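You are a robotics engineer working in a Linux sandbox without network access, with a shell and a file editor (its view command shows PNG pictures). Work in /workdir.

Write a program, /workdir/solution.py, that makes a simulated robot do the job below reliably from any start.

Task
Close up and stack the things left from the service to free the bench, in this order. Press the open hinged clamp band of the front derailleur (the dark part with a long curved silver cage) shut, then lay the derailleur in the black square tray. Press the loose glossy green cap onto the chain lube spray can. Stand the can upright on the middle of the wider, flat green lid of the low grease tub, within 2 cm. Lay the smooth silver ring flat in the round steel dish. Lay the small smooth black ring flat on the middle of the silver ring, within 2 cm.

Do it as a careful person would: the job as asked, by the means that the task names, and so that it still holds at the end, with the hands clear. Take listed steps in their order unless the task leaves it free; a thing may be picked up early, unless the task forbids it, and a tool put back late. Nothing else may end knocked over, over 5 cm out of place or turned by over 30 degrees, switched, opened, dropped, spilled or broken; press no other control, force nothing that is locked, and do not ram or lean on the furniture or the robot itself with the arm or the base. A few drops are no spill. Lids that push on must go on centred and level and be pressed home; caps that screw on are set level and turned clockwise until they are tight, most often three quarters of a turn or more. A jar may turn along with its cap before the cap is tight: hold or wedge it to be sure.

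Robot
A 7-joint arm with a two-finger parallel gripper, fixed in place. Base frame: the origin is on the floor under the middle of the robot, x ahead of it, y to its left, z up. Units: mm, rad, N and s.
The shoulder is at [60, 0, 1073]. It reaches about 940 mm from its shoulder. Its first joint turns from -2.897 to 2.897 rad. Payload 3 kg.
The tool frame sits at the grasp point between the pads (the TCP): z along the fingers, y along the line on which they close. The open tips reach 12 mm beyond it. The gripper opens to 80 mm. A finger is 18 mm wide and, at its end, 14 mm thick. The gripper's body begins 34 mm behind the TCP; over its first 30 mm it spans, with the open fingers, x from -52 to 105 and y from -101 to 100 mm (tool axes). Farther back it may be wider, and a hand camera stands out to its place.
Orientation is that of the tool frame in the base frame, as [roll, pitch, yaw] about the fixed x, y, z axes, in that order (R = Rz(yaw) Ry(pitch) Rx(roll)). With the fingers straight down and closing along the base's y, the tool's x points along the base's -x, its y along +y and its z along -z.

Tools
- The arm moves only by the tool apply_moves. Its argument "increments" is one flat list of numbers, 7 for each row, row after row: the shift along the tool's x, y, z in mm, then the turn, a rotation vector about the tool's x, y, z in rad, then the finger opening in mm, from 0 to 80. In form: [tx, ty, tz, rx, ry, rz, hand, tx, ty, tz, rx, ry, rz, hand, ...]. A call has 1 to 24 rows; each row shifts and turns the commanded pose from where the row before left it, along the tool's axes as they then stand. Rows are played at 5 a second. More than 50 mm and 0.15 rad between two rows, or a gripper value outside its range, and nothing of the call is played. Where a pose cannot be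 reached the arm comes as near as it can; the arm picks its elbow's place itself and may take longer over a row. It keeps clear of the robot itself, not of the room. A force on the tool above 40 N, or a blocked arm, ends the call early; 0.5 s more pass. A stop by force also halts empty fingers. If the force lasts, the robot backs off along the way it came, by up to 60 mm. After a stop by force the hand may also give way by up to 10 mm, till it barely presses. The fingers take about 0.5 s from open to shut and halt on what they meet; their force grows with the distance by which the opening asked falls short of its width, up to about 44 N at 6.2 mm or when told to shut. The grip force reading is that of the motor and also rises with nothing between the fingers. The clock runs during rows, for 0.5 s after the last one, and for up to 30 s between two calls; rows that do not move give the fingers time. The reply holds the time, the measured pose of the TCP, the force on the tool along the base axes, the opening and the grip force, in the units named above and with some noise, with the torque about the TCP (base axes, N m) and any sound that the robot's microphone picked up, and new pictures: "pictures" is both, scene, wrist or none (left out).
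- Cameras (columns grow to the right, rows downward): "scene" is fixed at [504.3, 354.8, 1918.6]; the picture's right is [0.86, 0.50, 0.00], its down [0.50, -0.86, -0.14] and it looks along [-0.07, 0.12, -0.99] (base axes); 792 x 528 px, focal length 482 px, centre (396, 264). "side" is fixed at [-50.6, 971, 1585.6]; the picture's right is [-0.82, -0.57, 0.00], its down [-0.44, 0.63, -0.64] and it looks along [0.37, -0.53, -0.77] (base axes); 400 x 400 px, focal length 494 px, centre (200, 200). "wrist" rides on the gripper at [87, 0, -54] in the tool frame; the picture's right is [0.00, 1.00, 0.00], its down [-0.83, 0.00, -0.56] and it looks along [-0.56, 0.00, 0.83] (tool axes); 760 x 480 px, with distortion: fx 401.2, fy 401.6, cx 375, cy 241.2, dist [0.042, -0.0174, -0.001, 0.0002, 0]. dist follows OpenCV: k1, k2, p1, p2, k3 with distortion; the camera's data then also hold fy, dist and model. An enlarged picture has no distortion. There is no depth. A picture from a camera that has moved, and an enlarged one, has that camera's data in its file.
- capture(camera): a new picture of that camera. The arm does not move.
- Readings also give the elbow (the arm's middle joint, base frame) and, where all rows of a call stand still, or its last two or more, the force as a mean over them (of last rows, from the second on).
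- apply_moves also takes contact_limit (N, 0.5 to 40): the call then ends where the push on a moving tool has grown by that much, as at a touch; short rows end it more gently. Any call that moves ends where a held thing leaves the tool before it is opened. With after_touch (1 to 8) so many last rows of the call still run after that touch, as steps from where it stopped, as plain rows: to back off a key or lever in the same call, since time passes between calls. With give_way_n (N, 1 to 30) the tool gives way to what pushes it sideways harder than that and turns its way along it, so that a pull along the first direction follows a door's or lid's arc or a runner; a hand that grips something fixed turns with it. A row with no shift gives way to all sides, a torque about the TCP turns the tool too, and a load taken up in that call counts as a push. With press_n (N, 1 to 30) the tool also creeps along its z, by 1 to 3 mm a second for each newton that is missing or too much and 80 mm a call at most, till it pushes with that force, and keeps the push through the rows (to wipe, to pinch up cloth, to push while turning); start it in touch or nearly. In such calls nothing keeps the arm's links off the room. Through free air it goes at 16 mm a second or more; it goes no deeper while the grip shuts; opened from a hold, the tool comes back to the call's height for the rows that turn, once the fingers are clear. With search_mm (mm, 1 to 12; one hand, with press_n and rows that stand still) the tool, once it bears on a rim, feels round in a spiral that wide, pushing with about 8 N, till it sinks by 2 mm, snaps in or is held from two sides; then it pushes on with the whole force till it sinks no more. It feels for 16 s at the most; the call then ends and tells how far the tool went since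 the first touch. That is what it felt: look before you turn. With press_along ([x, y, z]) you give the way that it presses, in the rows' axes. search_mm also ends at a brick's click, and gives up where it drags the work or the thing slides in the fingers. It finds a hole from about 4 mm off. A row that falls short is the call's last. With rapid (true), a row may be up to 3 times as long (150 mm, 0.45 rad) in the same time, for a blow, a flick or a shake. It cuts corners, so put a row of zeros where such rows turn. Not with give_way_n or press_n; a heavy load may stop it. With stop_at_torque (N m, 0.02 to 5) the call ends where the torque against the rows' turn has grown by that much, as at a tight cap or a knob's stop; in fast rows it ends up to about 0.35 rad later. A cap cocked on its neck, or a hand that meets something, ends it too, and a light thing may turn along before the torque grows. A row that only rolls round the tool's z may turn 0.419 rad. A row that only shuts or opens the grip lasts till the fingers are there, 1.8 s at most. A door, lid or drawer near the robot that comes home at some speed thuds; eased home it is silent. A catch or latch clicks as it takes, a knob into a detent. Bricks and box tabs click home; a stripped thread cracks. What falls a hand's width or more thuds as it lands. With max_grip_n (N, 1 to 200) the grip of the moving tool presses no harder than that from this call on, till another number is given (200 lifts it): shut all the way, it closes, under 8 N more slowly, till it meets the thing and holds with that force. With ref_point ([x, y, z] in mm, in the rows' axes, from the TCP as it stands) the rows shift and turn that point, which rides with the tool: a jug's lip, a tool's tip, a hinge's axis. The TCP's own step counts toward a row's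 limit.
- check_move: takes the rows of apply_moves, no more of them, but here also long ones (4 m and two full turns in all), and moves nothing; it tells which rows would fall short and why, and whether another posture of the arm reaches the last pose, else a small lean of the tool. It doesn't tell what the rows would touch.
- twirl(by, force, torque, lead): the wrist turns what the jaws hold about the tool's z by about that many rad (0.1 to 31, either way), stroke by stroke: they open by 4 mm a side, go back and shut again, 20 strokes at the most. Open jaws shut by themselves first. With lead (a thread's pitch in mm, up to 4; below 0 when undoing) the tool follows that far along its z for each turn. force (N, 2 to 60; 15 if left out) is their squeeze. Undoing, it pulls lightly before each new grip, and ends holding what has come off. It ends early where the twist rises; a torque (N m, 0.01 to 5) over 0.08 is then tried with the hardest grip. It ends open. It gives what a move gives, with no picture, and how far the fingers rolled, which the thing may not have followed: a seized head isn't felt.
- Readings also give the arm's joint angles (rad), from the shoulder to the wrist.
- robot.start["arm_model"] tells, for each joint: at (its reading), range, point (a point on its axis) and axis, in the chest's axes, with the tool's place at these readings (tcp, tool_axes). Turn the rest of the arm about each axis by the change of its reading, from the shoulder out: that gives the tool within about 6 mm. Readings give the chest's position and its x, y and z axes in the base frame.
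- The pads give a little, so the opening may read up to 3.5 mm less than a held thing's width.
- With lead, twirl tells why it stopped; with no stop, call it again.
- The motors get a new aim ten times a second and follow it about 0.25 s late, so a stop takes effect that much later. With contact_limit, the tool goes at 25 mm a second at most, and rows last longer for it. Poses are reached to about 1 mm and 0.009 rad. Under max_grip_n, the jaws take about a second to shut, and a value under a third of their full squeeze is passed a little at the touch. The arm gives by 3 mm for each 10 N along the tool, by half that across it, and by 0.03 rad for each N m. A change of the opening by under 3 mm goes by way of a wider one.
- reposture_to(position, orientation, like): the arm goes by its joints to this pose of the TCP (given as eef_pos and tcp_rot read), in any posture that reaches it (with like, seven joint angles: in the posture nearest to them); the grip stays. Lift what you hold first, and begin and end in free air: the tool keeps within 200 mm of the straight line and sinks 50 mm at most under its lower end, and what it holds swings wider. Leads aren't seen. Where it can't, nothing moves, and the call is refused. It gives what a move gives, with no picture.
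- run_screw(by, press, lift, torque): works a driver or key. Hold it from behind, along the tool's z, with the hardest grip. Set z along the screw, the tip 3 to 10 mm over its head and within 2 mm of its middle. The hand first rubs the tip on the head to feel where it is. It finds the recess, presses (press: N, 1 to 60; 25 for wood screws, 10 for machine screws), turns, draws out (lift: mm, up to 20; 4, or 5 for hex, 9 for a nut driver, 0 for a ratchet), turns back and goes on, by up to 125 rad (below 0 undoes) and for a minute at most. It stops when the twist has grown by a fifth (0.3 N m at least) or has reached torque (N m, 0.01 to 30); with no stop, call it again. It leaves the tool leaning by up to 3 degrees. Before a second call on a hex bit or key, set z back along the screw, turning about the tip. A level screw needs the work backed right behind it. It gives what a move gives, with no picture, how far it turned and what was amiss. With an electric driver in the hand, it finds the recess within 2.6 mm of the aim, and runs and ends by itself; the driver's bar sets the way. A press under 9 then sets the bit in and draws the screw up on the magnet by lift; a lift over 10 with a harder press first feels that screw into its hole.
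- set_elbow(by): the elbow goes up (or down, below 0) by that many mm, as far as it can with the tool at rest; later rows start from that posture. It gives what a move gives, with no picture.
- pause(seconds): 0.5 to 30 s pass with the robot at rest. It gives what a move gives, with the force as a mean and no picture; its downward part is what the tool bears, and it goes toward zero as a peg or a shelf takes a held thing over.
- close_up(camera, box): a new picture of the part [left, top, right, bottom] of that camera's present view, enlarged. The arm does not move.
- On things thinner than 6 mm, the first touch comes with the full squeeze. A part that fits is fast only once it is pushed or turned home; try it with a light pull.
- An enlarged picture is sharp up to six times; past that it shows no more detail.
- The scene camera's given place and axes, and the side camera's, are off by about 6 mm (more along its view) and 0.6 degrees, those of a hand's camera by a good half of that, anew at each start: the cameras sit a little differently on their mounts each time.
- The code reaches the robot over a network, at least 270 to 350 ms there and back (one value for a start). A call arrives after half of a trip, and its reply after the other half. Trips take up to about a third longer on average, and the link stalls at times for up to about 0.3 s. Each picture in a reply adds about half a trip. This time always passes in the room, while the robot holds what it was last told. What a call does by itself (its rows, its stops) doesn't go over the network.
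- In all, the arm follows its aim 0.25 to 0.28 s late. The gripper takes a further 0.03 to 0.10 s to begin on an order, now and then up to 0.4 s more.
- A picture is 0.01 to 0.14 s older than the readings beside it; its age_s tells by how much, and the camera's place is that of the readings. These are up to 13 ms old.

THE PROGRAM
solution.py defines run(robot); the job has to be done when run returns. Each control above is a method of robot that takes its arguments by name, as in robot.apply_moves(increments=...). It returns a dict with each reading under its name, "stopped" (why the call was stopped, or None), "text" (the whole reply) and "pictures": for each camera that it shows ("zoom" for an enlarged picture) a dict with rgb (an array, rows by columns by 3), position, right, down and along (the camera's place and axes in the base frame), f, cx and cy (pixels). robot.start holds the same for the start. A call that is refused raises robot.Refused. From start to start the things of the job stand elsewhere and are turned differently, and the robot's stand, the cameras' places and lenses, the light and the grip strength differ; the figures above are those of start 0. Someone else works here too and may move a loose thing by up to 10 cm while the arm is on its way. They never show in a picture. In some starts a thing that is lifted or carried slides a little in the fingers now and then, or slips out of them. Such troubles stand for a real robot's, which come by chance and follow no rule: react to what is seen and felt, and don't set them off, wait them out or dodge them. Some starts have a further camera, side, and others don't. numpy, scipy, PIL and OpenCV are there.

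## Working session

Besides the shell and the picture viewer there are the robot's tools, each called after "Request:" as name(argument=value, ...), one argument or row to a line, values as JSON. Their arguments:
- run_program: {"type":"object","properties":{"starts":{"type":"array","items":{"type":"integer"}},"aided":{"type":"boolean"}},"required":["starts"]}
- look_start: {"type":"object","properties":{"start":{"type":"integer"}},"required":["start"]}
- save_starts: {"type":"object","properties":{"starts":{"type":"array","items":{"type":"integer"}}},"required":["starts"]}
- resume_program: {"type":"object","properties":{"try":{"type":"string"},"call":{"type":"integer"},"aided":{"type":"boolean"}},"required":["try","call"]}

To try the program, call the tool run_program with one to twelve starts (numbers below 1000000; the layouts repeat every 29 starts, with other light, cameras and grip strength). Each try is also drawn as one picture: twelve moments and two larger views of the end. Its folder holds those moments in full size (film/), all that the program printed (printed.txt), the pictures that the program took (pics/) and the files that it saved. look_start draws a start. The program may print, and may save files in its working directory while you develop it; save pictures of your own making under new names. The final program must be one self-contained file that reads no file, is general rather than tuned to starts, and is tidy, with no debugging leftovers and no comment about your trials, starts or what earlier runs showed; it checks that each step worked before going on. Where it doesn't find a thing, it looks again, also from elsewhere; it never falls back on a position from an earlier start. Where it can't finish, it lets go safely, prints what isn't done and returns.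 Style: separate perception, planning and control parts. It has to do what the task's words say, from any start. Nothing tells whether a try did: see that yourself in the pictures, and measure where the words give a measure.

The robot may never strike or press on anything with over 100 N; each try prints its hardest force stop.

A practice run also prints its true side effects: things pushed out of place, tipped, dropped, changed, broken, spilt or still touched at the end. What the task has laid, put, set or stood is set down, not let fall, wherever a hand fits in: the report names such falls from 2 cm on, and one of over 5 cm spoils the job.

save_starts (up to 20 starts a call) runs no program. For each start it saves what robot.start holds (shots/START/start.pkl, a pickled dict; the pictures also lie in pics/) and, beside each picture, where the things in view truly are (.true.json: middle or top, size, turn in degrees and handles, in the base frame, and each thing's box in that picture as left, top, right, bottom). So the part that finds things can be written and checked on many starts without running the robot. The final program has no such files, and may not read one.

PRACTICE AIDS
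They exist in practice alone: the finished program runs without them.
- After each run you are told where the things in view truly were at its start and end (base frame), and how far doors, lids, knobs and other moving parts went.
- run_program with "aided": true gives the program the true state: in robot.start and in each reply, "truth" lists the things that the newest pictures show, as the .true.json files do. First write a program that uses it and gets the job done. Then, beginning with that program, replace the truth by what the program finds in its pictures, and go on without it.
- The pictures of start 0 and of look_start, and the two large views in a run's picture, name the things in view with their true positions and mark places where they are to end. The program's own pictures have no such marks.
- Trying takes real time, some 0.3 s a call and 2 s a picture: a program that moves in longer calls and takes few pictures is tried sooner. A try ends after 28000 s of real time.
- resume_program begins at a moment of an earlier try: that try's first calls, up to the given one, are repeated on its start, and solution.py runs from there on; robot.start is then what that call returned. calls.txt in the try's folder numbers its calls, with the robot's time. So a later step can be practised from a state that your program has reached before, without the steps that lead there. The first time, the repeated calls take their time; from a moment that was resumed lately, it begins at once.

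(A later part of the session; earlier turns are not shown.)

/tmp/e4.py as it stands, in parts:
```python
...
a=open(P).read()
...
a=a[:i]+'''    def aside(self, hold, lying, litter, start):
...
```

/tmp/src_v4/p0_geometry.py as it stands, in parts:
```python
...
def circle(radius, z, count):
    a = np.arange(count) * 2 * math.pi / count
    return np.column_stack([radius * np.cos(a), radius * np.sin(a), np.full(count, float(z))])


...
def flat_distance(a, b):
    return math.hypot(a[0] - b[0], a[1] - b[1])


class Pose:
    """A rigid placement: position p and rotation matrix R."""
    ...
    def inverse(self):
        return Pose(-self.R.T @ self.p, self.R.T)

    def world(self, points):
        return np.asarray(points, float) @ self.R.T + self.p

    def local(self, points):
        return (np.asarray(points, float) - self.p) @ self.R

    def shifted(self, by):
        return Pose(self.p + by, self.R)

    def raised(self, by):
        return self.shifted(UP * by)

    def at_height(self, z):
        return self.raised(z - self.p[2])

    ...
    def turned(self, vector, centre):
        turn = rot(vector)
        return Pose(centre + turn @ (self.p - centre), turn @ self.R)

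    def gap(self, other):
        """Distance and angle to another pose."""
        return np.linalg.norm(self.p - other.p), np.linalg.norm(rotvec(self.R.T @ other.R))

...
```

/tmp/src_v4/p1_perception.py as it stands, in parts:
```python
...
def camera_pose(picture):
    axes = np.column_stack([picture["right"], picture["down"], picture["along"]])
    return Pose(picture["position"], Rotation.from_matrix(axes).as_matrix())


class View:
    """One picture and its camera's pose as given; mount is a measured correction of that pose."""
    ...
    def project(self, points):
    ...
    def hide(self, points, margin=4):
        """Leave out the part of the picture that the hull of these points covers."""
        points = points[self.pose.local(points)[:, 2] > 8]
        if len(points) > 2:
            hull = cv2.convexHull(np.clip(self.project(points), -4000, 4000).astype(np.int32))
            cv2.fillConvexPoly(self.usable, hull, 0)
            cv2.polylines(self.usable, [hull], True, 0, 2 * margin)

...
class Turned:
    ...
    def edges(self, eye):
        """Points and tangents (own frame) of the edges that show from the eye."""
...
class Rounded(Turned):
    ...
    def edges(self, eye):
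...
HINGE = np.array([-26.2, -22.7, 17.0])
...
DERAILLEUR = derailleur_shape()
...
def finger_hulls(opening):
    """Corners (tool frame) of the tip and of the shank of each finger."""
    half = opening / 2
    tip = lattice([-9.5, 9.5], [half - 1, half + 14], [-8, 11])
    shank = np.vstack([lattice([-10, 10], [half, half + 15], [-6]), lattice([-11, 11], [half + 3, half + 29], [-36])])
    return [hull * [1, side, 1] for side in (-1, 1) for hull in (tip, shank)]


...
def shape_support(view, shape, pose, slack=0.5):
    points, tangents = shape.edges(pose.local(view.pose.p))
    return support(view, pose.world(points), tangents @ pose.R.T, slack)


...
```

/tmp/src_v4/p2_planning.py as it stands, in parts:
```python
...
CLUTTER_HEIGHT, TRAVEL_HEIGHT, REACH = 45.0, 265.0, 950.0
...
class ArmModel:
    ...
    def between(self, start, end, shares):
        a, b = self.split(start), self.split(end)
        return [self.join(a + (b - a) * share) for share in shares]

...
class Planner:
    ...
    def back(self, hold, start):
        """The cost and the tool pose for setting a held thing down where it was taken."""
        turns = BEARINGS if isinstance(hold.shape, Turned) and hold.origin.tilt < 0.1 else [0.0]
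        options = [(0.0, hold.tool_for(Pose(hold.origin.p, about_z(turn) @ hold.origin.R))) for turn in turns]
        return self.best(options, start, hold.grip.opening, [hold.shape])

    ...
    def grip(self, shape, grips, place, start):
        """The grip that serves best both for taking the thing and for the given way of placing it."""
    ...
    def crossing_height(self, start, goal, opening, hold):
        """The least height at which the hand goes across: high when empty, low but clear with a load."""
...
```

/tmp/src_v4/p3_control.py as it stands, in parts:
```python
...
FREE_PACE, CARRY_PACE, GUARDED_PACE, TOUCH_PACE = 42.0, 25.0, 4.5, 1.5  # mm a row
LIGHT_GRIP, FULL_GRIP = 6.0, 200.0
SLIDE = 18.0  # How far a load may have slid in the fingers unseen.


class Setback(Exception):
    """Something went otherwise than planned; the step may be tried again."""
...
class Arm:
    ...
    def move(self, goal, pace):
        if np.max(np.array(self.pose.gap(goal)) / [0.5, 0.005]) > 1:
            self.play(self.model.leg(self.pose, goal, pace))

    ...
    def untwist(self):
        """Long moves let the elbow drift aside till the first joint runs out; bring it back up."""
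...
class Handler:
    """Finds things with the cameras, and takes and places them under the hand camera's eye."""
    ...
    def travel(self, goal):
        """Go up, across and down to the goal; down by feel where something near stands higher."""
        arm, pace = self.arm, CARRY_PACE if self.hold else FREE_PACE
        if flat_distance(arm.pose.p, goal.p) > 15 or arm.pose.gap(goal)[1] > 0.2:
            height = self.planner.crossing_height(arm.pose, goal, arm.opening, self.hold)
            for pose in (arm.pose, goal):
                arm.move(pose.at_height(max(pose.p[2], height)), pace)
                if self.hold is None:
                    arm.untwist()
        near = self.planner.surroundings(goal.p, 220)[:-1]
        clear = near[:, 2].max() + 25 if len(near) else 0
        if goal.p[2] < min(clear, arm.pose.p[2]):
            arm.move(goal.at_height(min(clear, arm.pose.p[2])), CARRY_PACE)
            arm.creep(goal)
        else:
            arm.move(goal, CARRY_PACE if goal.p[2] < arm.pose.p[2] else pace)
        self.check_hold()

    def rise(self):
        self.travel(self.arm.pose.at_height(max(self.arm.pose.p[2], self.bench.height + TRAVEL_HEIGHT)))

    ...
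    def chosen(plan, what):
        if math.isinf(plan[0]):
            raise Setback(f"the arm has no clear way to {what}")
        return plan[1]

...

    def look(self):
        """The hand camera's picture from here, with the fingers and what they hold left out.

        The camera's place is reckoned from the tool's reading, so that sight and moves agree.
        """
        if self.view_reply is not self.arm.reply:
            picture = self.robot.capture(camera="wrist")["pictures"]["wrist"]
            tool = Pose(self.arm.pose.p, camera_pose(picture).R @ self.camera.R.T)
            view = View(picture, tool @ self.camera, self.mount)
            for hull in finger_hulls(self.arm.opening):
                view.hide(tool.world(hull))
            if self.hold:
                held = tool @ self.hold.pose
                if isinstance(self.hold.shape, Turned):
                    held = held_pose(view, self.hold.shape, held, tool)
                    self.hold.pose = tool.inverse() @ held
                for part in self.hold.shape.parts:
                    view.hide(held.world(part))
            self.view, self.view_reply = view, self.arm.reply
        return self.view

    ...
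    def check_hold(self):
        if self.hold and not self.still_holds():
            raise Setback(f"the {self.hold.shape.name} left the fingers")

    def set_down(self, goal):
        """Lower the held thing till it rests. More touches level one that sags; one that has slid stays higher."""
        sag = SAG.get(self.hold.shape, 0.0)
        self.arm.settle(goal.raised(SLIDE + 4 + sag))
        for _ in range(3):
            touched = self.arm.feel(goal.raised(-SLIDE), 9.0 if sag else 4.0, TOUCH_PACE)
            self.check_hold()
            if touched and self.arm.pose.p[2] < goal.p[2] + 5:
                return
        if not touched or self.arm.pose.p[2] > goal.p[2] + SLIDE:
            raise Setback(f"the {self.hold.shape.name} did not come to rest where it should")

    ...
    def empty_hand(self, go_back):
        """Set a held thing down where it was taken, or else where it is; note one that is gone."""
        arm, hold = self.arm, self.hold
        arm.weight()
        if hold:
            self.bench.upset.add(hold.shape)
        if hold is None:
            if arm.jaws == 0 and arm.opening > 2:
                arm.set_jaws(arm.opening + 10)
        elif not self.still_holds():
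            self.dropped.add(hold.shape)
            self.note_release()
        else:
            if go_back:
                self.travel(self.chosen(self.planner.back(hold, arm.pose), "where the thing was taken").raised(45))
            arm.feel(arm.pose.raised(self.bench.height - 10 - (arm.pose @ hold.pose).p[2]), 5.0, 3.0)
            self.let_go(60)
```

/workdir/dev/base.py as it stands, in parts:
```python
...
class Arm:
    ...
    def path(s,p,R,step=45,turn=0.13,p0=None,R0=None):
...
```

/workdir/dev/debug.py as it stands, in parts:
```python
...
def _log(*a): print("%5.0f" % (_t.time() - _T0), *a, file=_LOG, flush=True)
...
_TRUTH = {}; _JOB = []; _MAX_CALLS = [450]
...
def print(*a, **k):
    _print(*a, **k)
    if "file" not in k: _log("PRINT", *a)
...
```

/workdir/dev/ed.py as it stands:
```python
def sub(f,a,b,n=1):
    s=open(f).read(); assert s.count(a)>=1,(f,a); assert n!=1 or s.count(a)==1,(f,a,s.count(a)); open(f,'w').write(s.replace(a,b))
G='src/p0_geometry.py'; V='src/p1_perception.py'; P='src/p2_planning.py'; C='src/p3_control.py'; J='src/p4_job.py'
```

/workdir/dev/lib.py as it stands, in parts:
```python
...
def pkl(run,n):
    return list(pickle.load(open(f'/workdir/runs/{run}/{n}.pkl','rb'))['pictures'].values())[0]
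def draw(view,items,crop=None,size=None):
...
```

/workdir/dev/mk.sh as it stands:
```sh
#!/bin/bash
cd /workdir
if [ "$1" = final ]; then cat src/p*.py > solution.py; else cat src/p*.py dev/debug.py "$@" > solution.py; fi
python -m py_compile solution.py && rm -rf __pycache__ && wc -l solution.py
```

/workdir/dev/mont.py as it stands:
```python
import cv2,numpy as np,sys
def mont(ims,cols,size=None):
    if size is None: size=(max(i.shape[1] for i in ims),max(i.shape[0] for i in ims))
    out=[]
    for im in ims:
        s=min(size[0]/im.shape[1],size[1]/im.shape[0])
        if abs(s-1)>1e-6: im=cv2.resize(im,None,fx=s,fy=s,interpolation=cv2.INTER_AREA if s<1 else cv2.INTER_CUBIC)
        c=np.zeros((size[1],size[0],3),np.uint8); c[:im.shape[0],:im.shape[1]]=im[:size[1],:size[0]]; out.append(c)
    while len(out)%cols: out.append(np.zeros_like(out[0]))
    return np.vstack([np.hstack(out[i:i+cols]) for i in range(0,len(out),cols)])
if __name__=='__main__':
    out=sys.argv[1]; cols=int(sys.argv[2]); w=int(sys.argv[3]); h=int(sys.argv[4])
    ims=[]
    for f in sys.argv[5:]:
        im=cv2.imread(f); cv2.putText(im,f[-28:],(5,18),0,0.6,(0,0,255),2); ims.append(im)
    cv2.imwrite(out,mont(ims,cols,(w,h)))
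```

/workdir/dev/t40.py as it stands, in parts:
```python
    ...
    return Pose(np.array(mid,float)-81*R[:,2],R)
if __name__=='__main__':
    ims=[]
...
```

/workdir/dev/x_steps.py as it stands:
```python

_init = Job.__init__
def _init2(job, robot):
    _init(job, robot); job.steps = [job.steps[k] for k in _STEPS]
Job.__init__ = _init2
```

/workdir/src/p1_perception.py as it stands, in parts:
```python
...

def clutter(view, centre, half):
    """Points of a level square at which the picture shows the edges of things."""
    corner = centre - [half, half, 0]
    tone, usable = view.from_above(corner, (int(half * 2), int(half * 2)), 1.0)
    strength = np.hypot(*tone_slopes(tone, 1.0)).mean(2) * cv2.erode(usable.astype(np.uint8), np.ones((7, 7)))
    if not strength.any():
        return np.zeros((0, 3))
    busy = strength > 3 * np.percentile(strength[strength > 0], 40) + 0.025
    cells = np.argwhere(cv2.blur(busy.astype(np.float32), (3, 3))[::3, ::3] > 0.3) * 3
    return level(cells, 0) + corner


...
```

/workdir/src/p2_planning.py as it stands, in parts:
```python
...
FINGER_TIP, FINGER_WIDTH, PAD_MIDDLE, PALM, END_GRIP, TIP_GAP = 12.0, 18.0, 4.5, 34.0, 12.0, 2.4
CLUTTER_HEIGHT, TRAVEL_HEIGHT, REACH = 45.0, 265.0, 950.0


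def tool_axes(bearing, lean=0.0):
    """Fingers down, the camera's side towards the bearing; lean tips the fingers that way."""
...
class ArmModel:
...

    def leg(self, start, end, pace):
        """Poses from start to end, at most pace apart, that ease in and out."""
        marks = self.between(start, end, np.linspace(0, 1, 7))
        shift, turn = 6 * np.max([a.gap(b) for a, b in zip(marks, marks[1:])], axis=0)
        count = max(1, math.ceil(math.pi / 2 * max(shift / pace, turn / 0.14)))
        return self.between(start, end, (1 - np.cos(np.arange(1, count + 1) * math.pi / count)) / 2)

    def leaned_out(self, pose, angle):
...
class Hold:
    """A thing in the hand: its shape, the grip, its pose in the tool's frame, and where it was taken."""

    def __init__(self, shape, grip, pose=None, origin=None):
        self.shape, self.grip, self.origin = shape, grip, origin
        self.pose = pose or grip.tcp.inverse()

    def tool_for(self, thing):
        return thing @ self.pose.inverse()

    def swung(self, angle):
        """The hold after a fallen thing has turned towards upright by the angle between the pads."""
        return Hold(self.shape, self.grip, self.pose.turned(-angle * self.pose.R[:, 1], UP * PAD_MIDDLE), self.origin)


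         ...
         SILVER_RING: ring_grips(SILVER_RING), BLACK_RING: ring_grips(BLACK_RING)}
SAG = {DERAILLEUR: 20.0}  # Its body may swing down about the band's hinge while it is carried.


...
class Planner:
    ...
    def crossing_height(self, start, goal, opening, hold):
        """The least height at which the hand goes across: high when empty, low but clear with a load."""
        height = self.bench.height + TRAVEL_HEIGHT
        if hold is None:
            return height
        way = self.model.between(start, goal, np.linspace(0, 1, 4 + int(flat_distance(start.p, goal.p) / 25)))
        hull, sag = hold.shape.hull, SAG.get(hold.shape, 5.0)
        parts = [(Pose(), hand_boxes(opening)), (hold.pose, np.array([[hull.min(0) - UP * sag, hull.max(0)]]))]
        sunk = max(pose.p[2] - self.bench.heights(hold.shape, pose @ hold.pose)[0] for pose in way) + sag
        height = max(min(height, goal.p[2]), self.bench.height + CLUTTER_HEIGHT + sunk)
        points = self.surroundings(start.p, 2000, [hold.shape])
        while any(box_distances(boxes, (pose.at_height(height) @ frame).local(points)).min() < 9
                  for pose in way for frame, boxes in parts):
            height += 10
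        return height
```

```bash
cd /workdir && cat > /tmp/e1.py <<'EOF'
import sys; sys.path.insert(0,'dev')
from ed import *
sub(P,'''    """A thing in the hand: its shape, the grip, its pose in the tool's frame, and where it was taken."""

    def __init__(self, shape, grip, pose=None, origin=None):
        self.shape, self.grip, self.origin = shape, grip, origin
        self.pose = pose or grip.tcp.inverse()
''','''    """A thing in the hand: its shape, the grip, its pose in the tool's frame, where it was taken, and its sag."""

    def __init__(self, shape, grip, pose=None, origin=None):
        self.shape, self.grip, self.origin = shape, grip, origin
        self.pose = pose or grip.tcp.inverse()
        self.sag = SAG if shape is DERAILLEUR else 0.0
''')
sub(P,'''SAG = {DERAILLEUR: 20.0}  # Its body may swing down about the band's hinge while it is carried.
''','')
sub(P,'''CLUTTER_HEIGHT, TRAVEL_HEIGHT, REACH = 45.0, 265.0, 950.0
''','''CLUTTER_HEIGHT, TRAVEL_HEIGHT, REACH = 45.0, 265.0, 950.0
# How far the derailleur's body may sink about its band's hinge: in a sound hold, and once the band has slid.
SAG, HANG = 20.0, 125.0
''')
sub(P,'''hull, sag = hold.shape.hull, SAG.get(hold.shape, 5.0)''','''hull, sag = hold.shape.hull, max(hold.sag, 5.0)''')
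sub(P,'''    def leg(self, start, end, pace):
        """Poses from start to end, at most pace apart, that ease in and out."""
        marks = self.between(start, end, np.linspace(0, 1, 7))
        shift, turn = 6 * np.max([a.gap(b) for a, b in zip(marks, marks[1:])], axis=0)
        count = max(1, math.ceil(math.pi / 2 * max(shift / pace, turn / 0.14)))
        return self.between(start, end, (1 - np.cos(np.arange(1, count + 1) * math.pi / count)) / 2)
''','''    def span(self, start, end):
        """How far the tool shifts and turns on its way from start to end, at most."""
        marks = self.between(start, end, np.linspace(0, 1, 7))
        return 6 * np.max([a.gap(b) for a, b in zip(marks, marks[1:])], axis=0)

    def leg(self, start, end, pace):
        """Poses from start to end, at most pace apart, that ease in and out."""
        shift, turn = self.span(start, end)
        count = max(1, math.ceil(math.pi / 2 * max(shift / pace, turn / 0.14)))
        return self.between(start, end, (1 - np.cos(np.arange(1, count + 1) * math.pi / count)) / 2)

    def stages(self, start, end, radius, length):
        """Poses from start to end between which no point within the radius of the tool goes farther than length."""
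        count = max(1, math.ceil(self.span(start, end) @ [1, radius] / length))
        return self.between(start, end, np.arange(1, count + 1) / count)
''')
sub(C,'''SLIDE = 18.0  # How far a load may have slid in the fingers unseen.
''','''SLIDE = 18.0  # How far a load may have slid in the fingers unseen.
STAGE = 45.0  # How far the derailleur is carried between two looks at it.
''')
sub(C,'''        arm, pace = self.arm, CARRY_PACE if self.hold else FREE_PACE
        if flat_distance(arm.pose.p, goal.p) > 15 or arm.pose.gap(goal)[1] > 0.2:
            height = self.planner.crossing_height(arm.pose, goal, arm.opening, self.hold)
            for pose in (arm.pose, goal):
                arm.move(pose.at_height(max(pose.p[2], height)), pace)
                if self.hold is None:
                    arm.untwist()
''','''        arm, pace = self.arm, CARRY_PACE if self.hold else FREE_PACE
        if flat_distance(arm.pose.p, goal.p) > 15 or arm.pose.gap(goal)[1] > 0.2:
            height = self.planner.crossing_height(arm.pose, goal, arm.opening, self.hold)
            for pose in (arm.pose, goal):
                self.cross(pose.at_height(max(pose.p[2], height)))
''')
sub(C,'''    def rise(self):
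''','''    def cross(self, goal):
        """Go through free air. The derailleur is watched on its way: if it swung down, it would sweep the bench."""
        arm, hold = self.arm, self.hold
        if hold is None:
            arm.move(goal, FREE_PACE)
            arm.untwist()
        elif hold.sag != SAG:
            arm.move(goal, CARRY_PACE)
        else:
            for stage in self.model.stages(arm.pose, goal, hold.shape.radius, STAGE):
                arm.move(stage, CARRY_PACE)
                self.check_hold()
                view, tool = self.picture()
                if hangs_down(view, tool @ hold.pose):
                    hold.sag = HANG
                    raise Setback("the derailleur has swung down in the fingers")

    def rise(self):
''')
sub(C,'''    def look(self):
        """The hand camera's picture from here, with the fingers and what they hold left out.

        The camera's place is reckoned from the tool's reading, so that sight and moves agree.
        """
        if self.view_reply is not self.arm.reply:
            picture = self.robot.capture(camera="wrist")["pictures"]["wrist"]
            tool = Pose(self.arm.pose.p, camera_pose(picture).R @ self.camera.R.T)
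            view = View(picture, tool @ self.camera, self.mount)
            for hull in finger_hulls(self.arm.opening):
                view.hide(tool.world(hull))
            if self.hold:
''','''    def picture(self):
        """A new picture of the hand camera with the fingers left out, and the tool's pose in it.

        The camera's place is reckoned from the tool's reading, so that sight and moves agree.
        """
        picture = self.robot.capture(camera="wrist")["pictures"]["wrist"]
        tool = Pose(self.arm.pose.p, camera_pose(picture).R @ self.camera.R.T)
        view = View(picture, tool @ self.camera, self.mount)
        for hull in finger_hulls(self.arm.opening):
            view.hide(tool.world(hull))
        return view, tool

    def look(self):
        """The hand camera's picture from here, with the fingers and what they hold left out."""
        if self.view_reply is not self.arm.reply:
            view, tool = self.picture()
            if self.hold:
''')
sub(C,'''        sag = SAG.get(self.hold.shape, 0.0)
''','''        sag = self.hold.sag
''')
sub(C,'''                self.travel(self.chosen(self.planner.back(hold, arm.pose), "where the thing was taken").raised(45))
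''','''                origin = self.chosen(self.planner.back(hold, arm.pose), "where the thing was taken")
                self.travel(origin.raised(max(45, hold.sag)))
''')
sub(V,'''def clutter(view, centre, half):
''','''def hangs_down(view, expected):
    """Whether the held derailleur's body has swung well down about its band's hinge."""
    return False


def clutter(view, centre, half):
''')
EOF
python /tmp/e1.py && cat > dev/x_hang.py <<'EOF'

# ---- development: grasp the band too high (as after a slide), and save the pictures of the carry with the truth
_DS = [0, 5, 8, 11]
_K = [0]
_APP = Handler.approach
def _app(h, shape, plan, rise):
    goal = _APP(h, shape, plan, rise)
    if shape is DERAILLEUR and h.hold is None and h.arm.jaws > 10 and _K[0] < len(_DS):
        return goal.raised(_DS[_K[0]])
    return goal
Handler.approach = _app
_GR = Handler.grasp
def _gr(h, shape, *a):
    out = _GR(h, shape, *a)
    if out and shape is DERAILLEUR and _K[0] < len(_DS):
        d = _DS[_K[0]]; _K[0] += 1; _N[0] = 0; _log("FAKE slide", d); _D[0] = d
        h.hold.pose = h.hold.pose.shifted([0, 0, -d]); h.hold.origin = h.hold.origin
    return out
Handler.grasp = _gr
_N, _D, _CNT = [0], [0], [0]
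_HD = hangs_down
def hangs_down(view, expected):
    out = _HD(view, expected); t = _TRUTH["front derailleur"]; h = _JOB[0].handler
    _CNT[0] += 1; _N[0] += 1
    _pk.dump(dict(rgb=view.rgb, pose=(view.pose.p, view.pose.R), focal=view.focal, centre=view.centre, dist=view.distortion, usable=view.usable > 0.5,
                  expected=(expected.p, expected.R), tool=(h.arm.pose.p, h.arm.pose.R), truth=dict(t), band=_TRUTH.get("band"), d=_D[0]), open("hang_%03d.pkl" % _CNT[0], "wb"))
    _log("   HANG?", out, "d", _D[0], "true tilt", t.get("tilt"), "band", _TRUTH.get("band"))
    if _ORACLE: return _N[0] >= 5 and _K[0] < len(_DS) + 1 and _D[0] is not None and (_K[0] < len(_DS) or t.get("tilt", 0) > 15)
    return out
_ORACLE = True
_STEPS = [0, 1]
_MAX_CALLS[0] = 420
EOF
dev/mk.sh dev/x_hang.py dev/x_steps.py
```

```text
2167 solution.py
```

Request:
run_program(
  starts=[135,3,8],
  aided=true,
)

```text
start 135: the program ran to its end; ended at 706 s after 286 calls; force stops 0; side effects: none; picture: runs/064_start135/film.png
truly, at the start (base frame, mm): derailleur clamp band middle [361.0, -510.0, 798.0], turned to 100.0 degrees (shut 0.0, open 100.0); front derailleur middle [394.0, -540.0, 778.0], turned -94.0 degrees; gear tray top [281.0, -726.0, 763.0], turned 54.0 degrees; chain lube can middle [808.0, 127.0, 841.0], turned 177.0 degrees; grease tub lid middle [711.0, -202.0, 802.0], turned -135.0 degrees; headset cup middle [416.0, -402.0, 766.0], turned -96.0 degrees; parts dish top [456.0, -261.0, 774.0], turned 144.0 degrees; headset spacer middle [320.0, -353.0, 765.0], turned -173.0 degrees; derailleur cage middle [377.0, -572.0, 802.0], slid to -0.0 (shut 0.0, open 12.0)
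truly, at the end (base frame, mm): derailleur clamp band middle [258.0, -710.0, 790.0], turned to -0.0 degrees (shut 0.0, open 100.0); front derailleur middle [269.0, -735.0, 782.0], turned -67.0 degrees; gear tray top [279.0, -729.0, 763.0], turned 54.0 degrees; chain lube can middle [808.0, 127.0, 841.0], turned 177.0 degrees; grease tub lid middle [711.0, -202.0, 802.0], turned -135.0 degrees; headset cup middle [416.0, -402.0, 766.0], turned -96.0 degrees; parts dish top [456.0, -261.0, 774.0], turned 144.0 degrees; headset spacer middle [320.0, -353.0, 765.0], turned -173.0 degrees; derailleur cage middle [269.0, -772.0, 806.0], slid to -0.0 (shut 0.0, open 12.0); gear tray middle [279.0, -729.0, 777.0], turned 54.0 degrees; derailleur cable arm middle [356.0, -731.0, 802.0], turned to -0.0 degrees (shut 0.0, open 25.0); jockey wheel middle [308.0, -802.0, 767.0], turned 154.0 degrees; jockey wheel middle [344.0, -742.0, 767.0], turned 174.0 degrees; saddle middle [113.0, -918.0, 793.0], turned 148.0 degrees; kickstand foot middle [322.0, -965.0, 771.0], slid to 0.0 (shut 0.0, open 40.0); kickstand lock collar middle [324.0, -966.0, 771.0], turned to -0.0 degrees (shut 0.0, open 180.0)
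truly, parts that move: derailleur clamp band turns from 0 (shut) to 100 (open) degrees: 100 at the start, -0 to 100 on the way, -0 at the end; derailleur cage slides from 0 (shut) to 12 (open) mm: -0 at the start, -0 to -0 on the way, -0 at the end; bell lever turns from 0 (shut) to 20 (open) degrees: -0 at the start, -0 to -0 on the way, -0 at the end; left pedal spindle turns from 0 (shut) to 360 (open) degrees: -0 at the start, -0 to -0 on the way, -0 at the end; lamp key slides from 0 (shut) to 2 (open) mm: -0 at the start, -0 to -0 on the way, -0 at the end; derailleur cable arm turns from 0 (shut) to 25 (open) degrees: -0 at the start, -0 to -0 on the way, -0 at the end; kickstand foot slides from 0 (shut) to 40 (open) mm: 0 at the start, 0 to 0 on the way, 0 at the end; kickstand lock collar turns from 0 (shut) to 180 (open) degrees: -0 at the start, -0 to -0 on the way, -0 at the end
lay the derailleur in the tray: the derailleur has swung down in the fingers
lay the derailleur in the tray: the derailleur has swung down in the fingers
lay the derailleur in the tray: the derailleur has swung down in the fingers
lay the derailleur in the tray: stopped in row 3: the held thing left the tool; the commanded pose is now the measured one
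press the clamp band shut: it no longer holds
All steps are done.

start 3: the program ran to its end; ended at 654 s after 290 calls; force stops 0; side effects: none; picture: runs/064_start3/film.png
truly, at the start (base frame, mm): derailleur clamp band middle [742.0, -6.0, 798.0], turned to 100.0 degrees (shut 0.0, open 100.0); front derailleur middle [706.0, -31.0, 778.0], turned 163.0 degrees; gear tray top [791.0, -240.0, 763.0], turned 170.0 degrees; chain lube can middle [561.0, 667.0, 841.0], turned 141.0 degrees; grease tub lid middle [695.0, 460.0, 802.0], turned -90.0 degrees; headset cup middle [507.0, 118.0, 766.0], turned -84.0 degrees; parts dish top [662.0, 312.0, 774.0], turned -4.0 degrees; headset spacer middle [506.0, -51.0, 765.0], turned 81.0 degrees; derailleur cage middle [678.0, -7.0, 802.0], slid to -0.0 (shut 0.0, open 12.0); derailleur cable arm middle [652.0, -100.0, 798.0], turned to -0.0 degrees (shut 0.0, open 25.0)
truly, at the end (base frame, mm): derailleur clamp band middle [762.0, -273.0, 790.0], turned to -0.0 degrees (shut 0.0, open 100.0); front derailleur middle [783.0, -255.0, 782.0], turned 40.0 degrees; gear tray top [791.0, -240.0, 763.0], turned 170.0 degrees; chain lube can middle [561.0, 667.0, 841.0], turned 141.0 degrees; grease tub lid middle [695.0, 460.0, 802.0], turned -90.0 degrees; headset cup middle [507.0, 118.0, 766.0], turned -84.0 degrees; parts dish top [662.0, 312.0, 774.0], turned -4.0 degrees; headset spacer middle [506.0, -51.0, 765.0], turned 81.0 degrees; derailleur cable arm middle [755.0, -172.0, 802.0], turned to -0.0 degrees (shut 0.0, open 25.0); derailleur cage middle [818.0, -245.0, 806.0], slid to -0.0 (shut 0.0, open 12.0); jockey wheel middle [774.0, -176.0, 767.0], turned -70.0 degrees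; gear tray middle [791.0, -240.0, 777.0], turned 170.0 degrees; jockey wheel middle [844.0, -182.0, 767.0], turned -90.0 degrees; saddle middle [779.0, -470.0, 793.0], turned -167.0 degrees; kickstand foot middle [959.0, -355.0, 771.0], slid to 0.0 (shut 0.0, open 40.0); kickstand lock collar middle [962.0, -355.0, 771.0], turned to -0.0 degrees (shut 0.0, open 180.0)
truly, parts that move: derailleur clamp band turns from 0 (shut) to 100 (open) degrees: 100 at the start, -0 to 100 on the way, -0 at the end; derailleur cage slides from 0 (shut) to 12 (open) mm: -0 at the start, -0 to -0 on the way, -0 at the end; derailleur cable arm turns from 0 (shut) to 25 (open) degrees: -0 at the start, -0 to -0 on the way, -0 at the end; kickstand foot slides from 0 (shut) to 40 (open) mm: 0 at the start, 0 to 0 on the way, 0 at the end; kickstand lock collar turns from 0 (shut) to 180 (open) degrees: -0 at the start, -0 to -0 on the way, -0 at the end; left pedal spindle turns from 0 (shut) to 360 (open) degrees: -0 at the start, -0 to -0 on the way, -0 at the end; bell lever turns from 0 (shut) to 20 (open) degrees: -0 at the start, -0 to -0 on the way, -0 at the end
lay the derailleur in the tray: the derailleur has swung down in the fingers
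lay the derailleur in the tray: the derailleur has swung down in the fingers
lay the derailleur in the tray: the derailleur has swung down in the fingers
lay the derailleur in the tray: the derailleur has swung down in the fingers
All steps are done.

start 8: the program ran to its end; ended at 942 s after 378 calls; force stops 0; side effects: none; picture: runs/064_start8/film.png
truly, at the start (base frame, mm): derailleur clamp band middle [650.0, 343.0, 798.0], turned to 100.0 degrees (shut 0.0, open 100.0); front derailleur middle [643.0, 299.0, 778.0], turned -151.0 degrees; gear tray top [835.0, 213.0, 763.0], turned -145.0 degrees; chain lube can middle [101.0, 786.0, 841.0], turned 116.0 degrees; grease tub lid middle [272.0, 640.0, 802.0], turned -45.0 degrees; headset cup middle [437.0, 269.0, 766.0], turned 65.0 degrees; parts dish top [436.0, 460.0, 774.0], turned -146.0 degrees; headset spacer middle [347.0, 357.0, 765.0], turned 33.0 degrees; lid middle [191.0, 530.0, 783.0], turned -45.0 degrees; steel parts dish middle [436.0, 460.0, 781.0], turned -146.0 degrees; grease tub middle [272.0, 640.0, 782.0], turned -45.0 degrees; left pedal middle [495.0, 608.0, 772.0], turned -33.0 degrees; left pedal spindle middle [542.0, 578.0, 772.0], turned to -0.0 degrees (shut 0.0, open 360.0)
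truly, at the end (base frame, mm): derailleur clamp band middle [819.0, 193.0, 790.0], turned to -0.0 degrees (shut 0.0, open 100.0); front derailleur middle [844.0, 204.0, 782.0], turned 24.0 degrees; gear tray top [835.0, 213.0, 763.0], turned -145.0 degrees; chain lube can middle [101.0, 786.0, 841.0], turned 116.0 degrees; grease tub lid middle [272.0, 640.0, 802.0], turned -45.0 degrees; headset cup middle [437.0, 269.0, 766.0], turned 65.0 degrees; parts dish top [436.0, 460.0, 774.0], turned -146.0 degrees; headset spacer middle [347.0, 357.0, 765.0], turned 33.0 degrees; derailleur cable arm middle [839.0, 292.0, 802.0], turned to -0.0 degrees (shut 0.0, open 25.0); derailleur cage middle [881.0, 205.0, 806.0], slid to -0.0 (shut 0.0, open 12.0); jockey wheel middle [778.0, 246.0, 767.0], turned -25.0 degrees; gear tray middle [835.0, 213.0, 777.0], turned -145.0 degrees; jockey wheel middle [832.0, 291.0, 767.0], turned -45.0 degrees; 16-tooth sprocket middle [665.0, 438.0, 761.0], turned -45.0 degrees; saddle middle [989.0, 42.0, 793.0], turned -122.0 degrees; kickstand foot middle [1035.0, 251.0, 771.0], slid to 0.0 (shut 0.0, open 40.0)
truly, parts that move: derailleur clamp band turns from 0 (shut) to 100 (open) degrees: 100 at the start, -0 to 100 on the way, -0 at the end; left pedal spindle turns from 0 (shut) to 360 (open) degrees: -0 at the start, -0 to -0 on the way, -0 at the end; derailleur cage slides from 0 (shut) to 12 (open) mm: -0 at the start, -0 to -0 on the way, -0 at the end; right pedal spindle turns from 0 (shut) to 360 (open) degrees: -0 at the start, -0 to -0 on the way, -0 at the end; derailleur cable arm turns from 0 (shut) to 25 (open) degrees: -0 at the start, -0 to -0 on the way, -0 at the end; bell lever turns from 0 (shut) to 20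 (open) degrees: -0 at the start, -0 to -0 on the way, -0 at the end; lamp key slides from 0 (shut) to 2 (open) mm: -0 at the start, -0 to -0 on the way, -0 at the end; kickstand foot slides from 0 (shut) to 40 (open) mm: 0 at the start, 0 to 0 on the way, 0 at the end
lay the derailleur in the tray: the derailleur has swung down in the fingers
lay the derailleur in the tray: stopped in row 2: the held thing left the tool; the commanded pose is now the measured one
press the clamp band shut: it no longer holds
press the clamp band shut: it does not hold
lay the derailleur in the tray: the derailleur has swung down in the fingers
lay the derailleur in the tray: the derailleur left the fingers
freeing the hand: stopped in row 1: the held thing left the tool; the commanded pose is now the measured one
press the clamp band shut: it no longer holds
All steps are done.
```

```bash
cd /workdir && for s in 135 3 8; do echo == $s; grep -h "FAKE\|HANG\|PRINT\|HELD" runs/064_start$s/log.txt | awk '/HELD/{match($0,/#[0-9]+/); n=substr($0,RSTART,RLENGTH); match($0,/true-belief.*/); t=substr($0,RSTART+12); printf "%s %s%s; ", n, t, ($0~/touch/?" T":""); next} /HANG/{printf "<%s,%s> ", $8,$10; next} {print ""; print substr($0,7,110)}'; echo; done
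```

```text
== 135
#67 [-1 -1 0] tilt 0/0; 
FAKE slide 0
#68 [-1 -1 -0] tilt 0/0; <0,-0.0> #70 [-0 -0 -0] tilt 0/0; <0,-0.0> #72 [-1 -1 0] tilt 0/0; <0,-0.0> #74 [-1 -0 -0] tilt 0/0; <0,-0.0> #76 [0 -1 0] tilt 0/0; <0,-0.0> 
PRINT lay the derailleur in the tray: the derailleur has swung down in the fingers
#78 [-0 -1 -0] tilt 0/0; #79 [-1 -1 0] tilt 0/0; #80 [-0 -1 0] tilt 1/0; #81 [-1 -0 -0] tilt 1/0; #82 [-1 -1 -1] tilt 1/0; #83 [-1 -1 -0] tilt 0/0 T; #109 [-0 -1 -2] tilt 5/0; 
FAKE slide 5
#110 [-2 -0 -13] tilt 22/0; <24,24.3> #112 [-4 -1 -17] tilt 32/0; <33,33.5> #114 [-5 -1 -18] tilt 35/0; <35,35.5> #116 [-4 -2 -19] tilt 35/0; <35,35.5> #118 [-3 -1 -18] tilt 35/0; <35,35.5> 
PRINT lay the derailleur in the tray: the derailleur has swung down in the fingers
#120 [-3 -1 -18] tilt 35/0; #121 [-4 -2 -18] tilt 35/0; #122 [-4 -1 -18] tilt 35/0; #123 [-4 -1 -18] tilt 35/0; #124 [-4 -1 -18] tilt 35/0; #125 [-0 -1 -6] tilt 0/0 T; #153 [-1 -1 -4] tilt 13/0; 
FAKE slide 8
#154 [-2 -1 -16] tilt 23/0; <25,25.4> #156 [-4 -1 -20] tilt 34/0; <35,35.1> #158 [-5 -1 -22] tilt 38/0; <38,38.5> #160 [-5 -1 -22] tilt 38/0; <38,38.5> #162 [-5 -2 -21] tilt 38/0; <38,38.5> 
PRINT lay the derailleur in the tray: the derailleur has swung down in the fingers
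#164 [-5 -2 -22] tilt 38/0; #165 [-4 -2 -22] tilt 39/0; #166 [-5 -1 -22] tilt 38/0; #167 [-5 -1 -22] tilt 38/0; #168 [-4 -1 -20] tilt 33/0; #169 [-1 -1 -8] tilt 0/0 T; #198 [-1 -1 -6] tilt 15/0; 
FAKE slide 11
#199 [-3 14 -66] tilt 0/0; 
PRINT lay the derailleur in the tray: stopped in row 3: the held thing left the tool; the commanded pose is no
#200 [-3 14 -66] tilt 0/0; 
PRINT press the clamp band shut: it no longer holds
#252 [-1 -1 1] tilt 0/0; #253 [-1 -1 -0] tilt 0/0; <0,-0.0> #255 [-1 -1 0] tilt 0/0; <0,-0.0> #257 [-1 -1 -0] tilt 0/0; <0,-0.0> #259 [-1 -1 -0] tilt 0/0; <0,-0.0> #261 [-0 -2 -1] tilt 0/0; <0,-0.0> #263 [-1 -1 -0] tilt 1/0; <1,-0.0> #265 [-0 -2 -0] tilt 1/0; <1,-0.0> #267 [-0 -1 -1] tilt 1/0; <1,-0.0> #269 [-0 -1 -1] tilt 0/0; <0,-0.0> #271 [0 -1 -2] tilt 5/0; <5,4.9> #273 [-0 -2 -2] tilt 5/0; #275 [0 -2 -1] tilt 5/0; #276 [-1 -1 -3] tilt 10/0; #277 [0 -1 -3] tilt 7/0; #278 [0 -1 -0] tilt 0/0 T; 
PRINT All steps are done.

== 3
#66 [-0 1 -1] tilt 0/0; 
FAKE slide 0
#67 [-1 0 -1] tilt 0/0; <0,-0.0> #69 [-0 0 -1] tilt 0/0; <0,-0.0> #71 [-0 0 -1] tilt 0/0; <0,-0.0> #73 [-1 1 -1] tilt 0/0; <0,-0.0> #75 [-0 1 -1] tilt 0/0; <0,-0.0> 
PRINT lay the derailleur in the tray: the derailleur has swung down in the fingers
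#77 [-0 1 -2] tilt 0/0; #78 [-0 1 -1] tilt 0/0; #79 [-1 1 -1] tilt 1/0; #80 [-0 0 -1] tilt 0/0; #81 [-1 1 -1] tilt 0/0; #82 [-1 1 -1] tilt 0/0 T; #110 [-1 1 -1] tilt 0/0; 
FAKE slide 5
#111 [-1 1 -6] tilt 0/0; <0,-0.0> #113 [-1 2 -6] tilt 0/0; <0,-0.0> #115 [-0 1 -6] tilt 0/0; <0,-0.0> #117 [-0 2 -6] tilt 0/0; <0,-0.0> #119 [-0 2 -6] tilt 0/0; <0,-0.0> 
PRINT lay the derailleur in the tray: the derailleur has swung down in the fingers
#121 [-0 2 -6] tilt 0/0; #122 [0 1 -7] tilt 1/0; #123 [-1 1 -6] tilt 1/0; #124 [-1 2 -6] tilt 1/0; #125 [-1 1 -7] tilt 1/0; #126 [-0 1 -6] tilt 0/0 T; #154 [-0 1 -8] tilt 17/0; 
FAKE slide 8
#155 [1 5 -23] tilt 38/0; <38,38.3> #157 [1 5 -23] tilt 39/0; <38,38.3> #159 [2 4 -23] tilt 38/0; <38,38.3> #161 [3 5 -23] tilt 38/0; <38,38.3> #163 [3 4 -23] tilt 38/0; <38,38.3> 
PRINT lay the derailleur in the tray: the derailleur has swung down in the fingers
#165 [3 4 -23] tilt 38/0; #166 [3 3 -23] tilt 39/0; #167 [1 6 -24] tilt 39/0; #168 [1 6 -25] tilt 40/0; #169 [0 4 -23] tilt 32/0; #170 [-0 1 -10] tilt 1/0 T; #197 [-0 1 -7] tilt 16/0; 
FAKE slide 11
#198 [1 5 -26] tilt 37/0; <37,37.3> #200 [2 5 -26] tilt 37/0; <37,37.3> #202 [2 5 -26] tilt 38/0; <38,37.3> #204 [3 4 -26] tilt 37/0; <37,37.3> #206 [3 3 -25] tilt 37/0; <37,37.3> 
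PRINT lay the derailleur in the tray: the derailleur has swung down in the fingers
#208 [3 3 -26] tilt 37/0; #209 [4 4 -27] tilt 41/0; #210 [0 6 -27] tilt 41/0; #211 [1 6 -27] tilt 41/0; #212 [-0 4 -24] tilt 31/0; #213 [-1 0 -12] tilt 0/0 T; #244 [-1 1 -1] tilt 0/0; #245 [-0 1 -1] tilt 0/0; <0,0.2> #247 [-0 1 -1] tilt 0/0; <0,0.2> #249 [-0 1 -1] tilt 0/0; <0,0.2> #251 [-0 1 -1] tilt 0/0; <0,0.2> #253 [-0 1 -1] tilt 0/0; <0,0.2> #255 [-0 2 -1] tilt 0/0; <0,0.2> #257 [0 1 -1] tilt 0/0; <0,0.2> #259 [1 1 -1] tilt 0/0; <0,0.2> #261 [1 1 -1] tilt 0/0; <0,0.2> #263 [1 1 -1] tilt 0/0; <0,0.2> #265 [1 0 -2] tilt 0/0; <0,0.2> #267 [1 -0 -1] tilt 1/0; <1,0.2> #269 [1 1 -1] tilt 0/0; <0,0.2> #271 [1 1 -1] tilt 0/0; <0,0.2> #273 [1 -0 -1] tilt 0/0; <0,0.2> #275 [1 0 -1] tilt 0/0; #277 [1 0 -1] tilt 0/0; #278 [1 -0 -1] tilt 0/0; #279 [1 0 -1] tilt 1/0; #280 [1 0 -1] tilt 0/0 T; 
PRINT All steps are done.

== 8
#93 [-1 -0 1] tilt 0/0; 
FAKE slide 0
#94 [-1 -0 1] tilt 0/0; <0,-0.0> #96 [-1 -1 1] tilt 0/0; <0,-0.0> #98 [-1 -1 0] tilt 1/1; <1,-0.0> #100 [-1 -1 1] tilt 1/1; <1,-0.0> #102 [-1 -1 1] tilt 1/1; <1,-0.0> 
PRINT lay the derailleur in the tray: the derailleur has swung down in the fingers
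#104 [-0 -1 1] tilt 1/1; #105 [-1 -1 1] tilt 1/1; #106 [-1 -1 1] tilt 0/0; #107 [-1 -1 1] tilt 0/0; #108 [-1 -1 1] tilt 0/0; #109 [-1 -1 0] tilt 0/0 T; #141 [-1 -0 0] tilt 0/0; 
FAKE slide 5
#142 [-1 -0 -4] tilt 0/0; <0,-0.0> #144 [25 23 -66] tilt 0/0; 
PRINT lay the derailleur in the tray: stopped in row 2: the held thing left the tool; the commanded pose is no
#145 [25 23 -66] tilt 0/0; 
PRINT press the clamp band shut: it no longer holds

PRINT press the clamp band shut: it does not hold
#213 [-1 -0 -5] tilt 15/0; 
FAKE slide 8
#214 [-2 1 -16] tilt 23/0; <25,24.8> #216 [-2 2 -19] tilt 32/0; <33,31.5> #218 [-2 3 -20] tilt 36/0; <36,35.3> #220 [-1 4 -21] tilt 37/1; <37,36.8> #222 [0 4 -21] tilt 38/1; <38,36.8> 
PRINT lay the derailleur in the tray: the derailleur has swung down in the fingers
#224 [0 5 -21] tilt 38/1; #225 [0 5 -21] tilt 38/1; #226 [-3 3 -21] tilt 37/0; #227 [-3 3 -21] tilt 37/0; #228 [-2 2 -20] tilt 33/0; #229 [-1 -0 -8] tilt 0/0 T; #272 [-2 0 -6] tilt 16/0; 
FAKE slide 11
#273 [-14 20 -47] tilt 5/0; 
PRINT lay the derailleur in the tray: the derailleur left the fingers
#274 [-11 21 -51] tilt 0/0; 
PRINT freeing the hand: stopped in row 1: the held thing left the tool; the commanded pose is now the measured

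PRINT press the clamp band shut: it no longer holds
#329 [-2 0 0] tilt 0/0; #330 [-1 -0 0] tilt 0/0; <0,-0.0> #332 [-1 -0 1] tilt 0/0; <0,-0.0> #334 [-1 -0 0] tilt 1/0; <1,-0.0> #336 [-1 1 0] tilt 0/0; <0,-0.0> #338 [-1 0 1] tilt 1/1; <1,-0.0> #340 [-1 1 1] tilt 1/1; <1,-0.0> #342 [-1 1 1] tilt 2/1; <2,-0.0> #344 [-0 1 1] tilt 2/2; <2,-0.0> #346 [-1 1 1] tilt 2/2; <2,-0.0> #348 [-0 1 1] tilt 3/3; <3,-0.0> #350 [0 2 1] tilt 3/3; <3,-0.0> #352 [0 1 0] tilt 3/3; <3,-0.0> #354 [1 1 1] tilt 4/4; <4,-0.0> #356 [1 1 0] tilt 4/3; <4,-0.0> #358 [1 1 1] tilt 4/4; <4,-0.0> #360 [1 1 1] tilt 4/4; <4,-0.0> #362 [1 0 1] tilt 4/4; <4,-0.0> #364 [1 1 0] tilt 5/5; #366 [2 0 0] tilt 5/5; #367 [1 1 1] tilt 5/5; #368 [1 0 1] tilt 4/4; #369 [1 1 1] tilt 4/4 T; 
PRINT All steps are done.
```

```bash
cd /workdir && cat dev/lib.py | head -30 && cat > dev/hang_eval.py <<'EOF'
from lib import *
import pickle, time
def load(f):
    d=pickle.load(open(f,'rb'))
    v=View(dict(rgb=d['rgb'],f=d['focal'][0],fy=d['focal'][1],cx=d['centre'][0]+.5,cy=d['centre'][1]+.5,dist=d['dist']),Pose(*d['pose']))
    v.usable=d['usable'].astype(np.float32)
    return v,Pose(*d['expected']),d
def hyp(e,sunk,a,side=0):
    return e @ Pose([0,side,-sunk]) @ Pose().turned([-a,0,0],HINGE)
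def draw(v,pose):
    im=v.rgb[...,::-1].copy(); p,t=DERAILLEUR.edges(None)
    w=pose.world(p); w=w[v.pose.local(w)[:,2]>8]
    for q in v.project(w): cv2.circle(im,(int(q[0]),int(q[1])),1,(0,0,255),-1)
    return im
if __name__=='__main__':
    for f in sorted(glob.glob('/workdir/runs/'+sys.argv[1]+'/hang_*.pkl')):
        v,e,d=load(f); t0=time.time()
        S=np.array([[shape_support(v,DERAILLEUR,hyp(e,s,math.radians(a)),1.0) for a in range(0,55,3)] for s in range(0,15,2)])
        m=S[...,0]
        side='A' if (Pose(*d['tool']).R[:,0]@e.R[:,1])>0 else 'B'
        i,j=np.unravel_index(m.argmax(),m.shape)
        print(f[-22:-4],side,'d',d['d'],'band',d['band'],'| level %.2f swung %.2f best sunk %d ang %d share %.2f'%(m[:,:5].max(),m[:,7:].max(),2*i,3*j,S[i,j,1]),'%.1fs'%(time.time()-t0))
EOF
cd dev && python hang_eval.py '064*' | awk 'NR%2==1'
```

```text
import glob,json,pickle,sys,time
_src=''.join(open(f).read() for f in sorted(glob.glob('/workdir/src/p*.py')))
open('/tmp/sol_cat.py','w').write(_src)
exec(compile(_src,'/tmp/sol_cat.py','exec'))
from mont import mont
def pic(path):
    d=json.load(open(path+'.json')); d['rgb']=np.ascontiguousarray(cv2.imread(path+'.png')[:,:,::-1]); return d
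def pkl(run,n):
    return list(pickle.load(open(f'/workdir/runs/{run}/{n}.pkl','rb'))['pictures'].values())[0]
def draw(view,items,crop=None,size=None):
    im=np.ascontiguousarray(view.rgb[:,:,::-1]).copy(); k=1
    allp=[]
    for shape,pose in items:
        P,_=shape.edges(pose.local(view.pose.p)); allp.append(view.project(pose.world(P)))
    o=np.zeros(2)
    if crop and allp:
        a=np.vstack(allp); c=(a.min(0)+a.max(0))/2; h=max((a.max(0)-a.min(0)).max()*crop/2,20); o=c-h; k=size/(2*h)
        im=cv2.warpAffine(im,np.array([[k,0,-o[0]*k],[0,k,-o[1]*k]]),(size,size),flags=cv2.INTER_CUBIC)
    for uv in allp:
        for u,v in (uv-o)*k:
            if abs(u)<1e4 and abs(v)<1e4: cv2.circle(im,(int(round(u*16)),int(round(v*16))),12,(0,0,255),-1,cv2.LINE_AA,4)
    return im
_start135/hang_001 B d 0 band -0.0 | level 0.77 swung 0.43 best sunk 0 ang 0 share 0.21 0.2s
_start135/hang_003 B d 0 band -0.0 | level 0.78 swung 0.46 best sunk 0 ang 0 share 0.21 0.2s
_start135/hang_005 B d 0 band -0.0 | level 0.75 swung 0.47 best sunk 0 ang 0 share 0.21 0.2s
_start135/hang_007 B d 5 band 33.5 | level 0.45 swung 0.78 best sunk 6 ang 30 share 0.25 0.3s
_start135/hang_009 B d 5 band 35.5 | level 0.41 swung 0.76 best sunk 6 ang 33 share 0.25 0.3s
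_start135/hang_011 B d 8 band 25.4 | level 0.41 swung 0.69 best sunk 8 ang 24 share 0.27 0.2s
_start135/hang_013 B d 8 band 38.5 | level 0.38 swung 0.74 best sunk 8 ang 36 share 0.27 0.3s
_start135/hang_015 B d 8 band 38.5 | level 0.36 swung 0.74 best sunk 8 ang 39 share 0.37 0.3s
_start135/hang_017 B d 11 band -0.0 | level 0.79 swung 0.48 best sunk 0 ang 0 share 0.22 0.3s
_start135/hang_019 B d 11 band -0.0 | level 0.81 swung 0.48 best sunk 0 ang 0 share 0.22 0.3s
_start135/hang_021 B d 11 band -0.0 | level 0.79 swung 0.48 best sunk 0 ang 0 share 0.22 0.3s
_start135/hang_023 B d 11 band -0.0 | level 0.77 swung 0.52 best sunk 0 ang 0 share 0.22 0.3s
_start135/hang_025 B d 11 band 4.9 | level 0.69 swung 0.52 best sunk 2 ang 6 share 0.23 0.3s
64_start3/hang_002 A d 0 band -0.0 | level 0.69 swung 0.35 best sunk 0 ang 0 share 0.25 0.3s
64_start3/hang_004 A d 0 band -0.0 | level 0.68 swung 0.34 best sunk 0 ang 0 share 0.25 0.4s
64_start3/hang_006 A d 5 band -0.0 | level 0.74 swung 0.36 best sunk 4 ang 0 share 0.26 0.3s
64_start3/hang_008 A d 5 band -0.0 | level 0.73 swung 0.38 best sunk 4 ang 0 share 0.26 0.3s
64_start3/hang_010 A d 5 band -0.0 | level 0.73 swung 0.37 best sunk 4 ang 0 share 0.26 0.3s
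64_start3/hang_012 A d 8 band 38.3 | level 0.38 swung 0.87 best sunk 6 ang 39 share 0.41 0.3s
64_start3/hang_014 A d 8 band 38.3 | level 0.35 swung 0.88 best sunk 6 ang 39 share 0.41 0.3s
64_start3/hang_016 A d 11 band 37.3 | level 0.38 swung 0.83 best sunk 10 ang 39 share 0.45 0.3s
64_start3/hang_018 A d 11 band 37.3 | level 0.38 swung 0.85 best sunk 10 ang 39 share 0.45 0.3s
64_start3/hang_020 A d 11 band 37.3 | level 0.35 swung 0.85 best sunk 10 ang 39 share 0.45 0.3s
64_start3/hang_022 A d 11 band 0.2 | level 0.68 swung 0.34 best sunk 0 ang 0 share 0.25 0.3s
64_start3/hang_024 A d 11 band 0.2 | level 0.68 swung 0.33 best sunk 0 ang 0 share 0.25 0.3s
64_start3/hang_026 A d 11 band 0.2 | level 0.69 swung 0.31 best sunk 0 ang 0 share 0.25 0.2s
64_start3/hang_028 A d 11 band 0.2 | level 0.68 swung 0.31 best sunk 0 ang 0 share 0.25 0.3s
64_start3/hang_030 A d 11 band 0.2 | level 0.68 swung 0.36 best sunk 0 ang 0 share 0.25 0.3s
64_start3/hang_032 A d 11 band 0.2 | level 0.69 swung 0.40 best sunk 0 ang 0 share 0.25 0.3s
64_start3/hang_034 A d 11 band 0.2 | level 0.66 swung 0.37 best sunk 0 ang 0 share 0.25 0.3s
64_start8/hang_001 B d 0 band -0.0 | level 0.79 swung 0.48 best sunk 0 ang 0 share 0.26 0.3s
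64_start8/hang_003 B d 0 band -0.0 | level 0.83 swung 0.53 best sunk 0 ang 0 share 0.26 0.3s
64_start8/hang_005 B d 0 band -0.0 | level 0.81 swung 0.47 best sunk 0 ang 0 share 0.26 0.3s
64_start8/hang_007 A d 8 band 24.8 | level 0.42 swung 0.86 best sunk 8 ang 24 share 0.28 0.2s
64_start8/hang_009 A d 8 band 35.3 | level 0.36 swung 0.86 best sunk 8 ang 36 share 0.35 0.3s
64_start8/hang_011 A d 8 band 36.8 | level 0.40 swung 0.87 best sunk 8 ang 39 share 0.38 0.2s
64_start8/hang_013 A d 11 band -0.0 | level 0.72 swung 0.34 best sunk 0 ang 0 share 0.24 0.2s
64_start8/hang_015 A d 11 band -0.0 | level 0.73 swung 0.33 best sunk 0 ang 0 share 0.24 0.2s
64_start8/hang_017 A d 11 band -0.0 | level 0.70 swung 0.33 best sunk 0 ang 0 share 0.24 0.2s
64_start8/hang_019 A d 11 band -0.0 | level 0.73 swung 0.38 best sunk 0 ang 0 share 0.24 0.2s
64_start8/hang_021 A d 11 band -0.0 | level 0.72 swung 0.37 best sunk 0 ang 0 share 0.24 0.2s
64_start8/hang_023 A d 11 band -0.0 | level 0.72 swung 0.37 best sunk 0 ang 0 share 0.24 0.2s
64_start8/hang_025 A d 11 band -0.0 | level 0.71 swung 0.34 best sunk 0 ang 0 share 0.24 0.2s
64_start8/hang_027 A d 11 band -0.0 | level 0.69 swung 0.37 best sunk 0 ang 0 share 0.24 0.2s
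```

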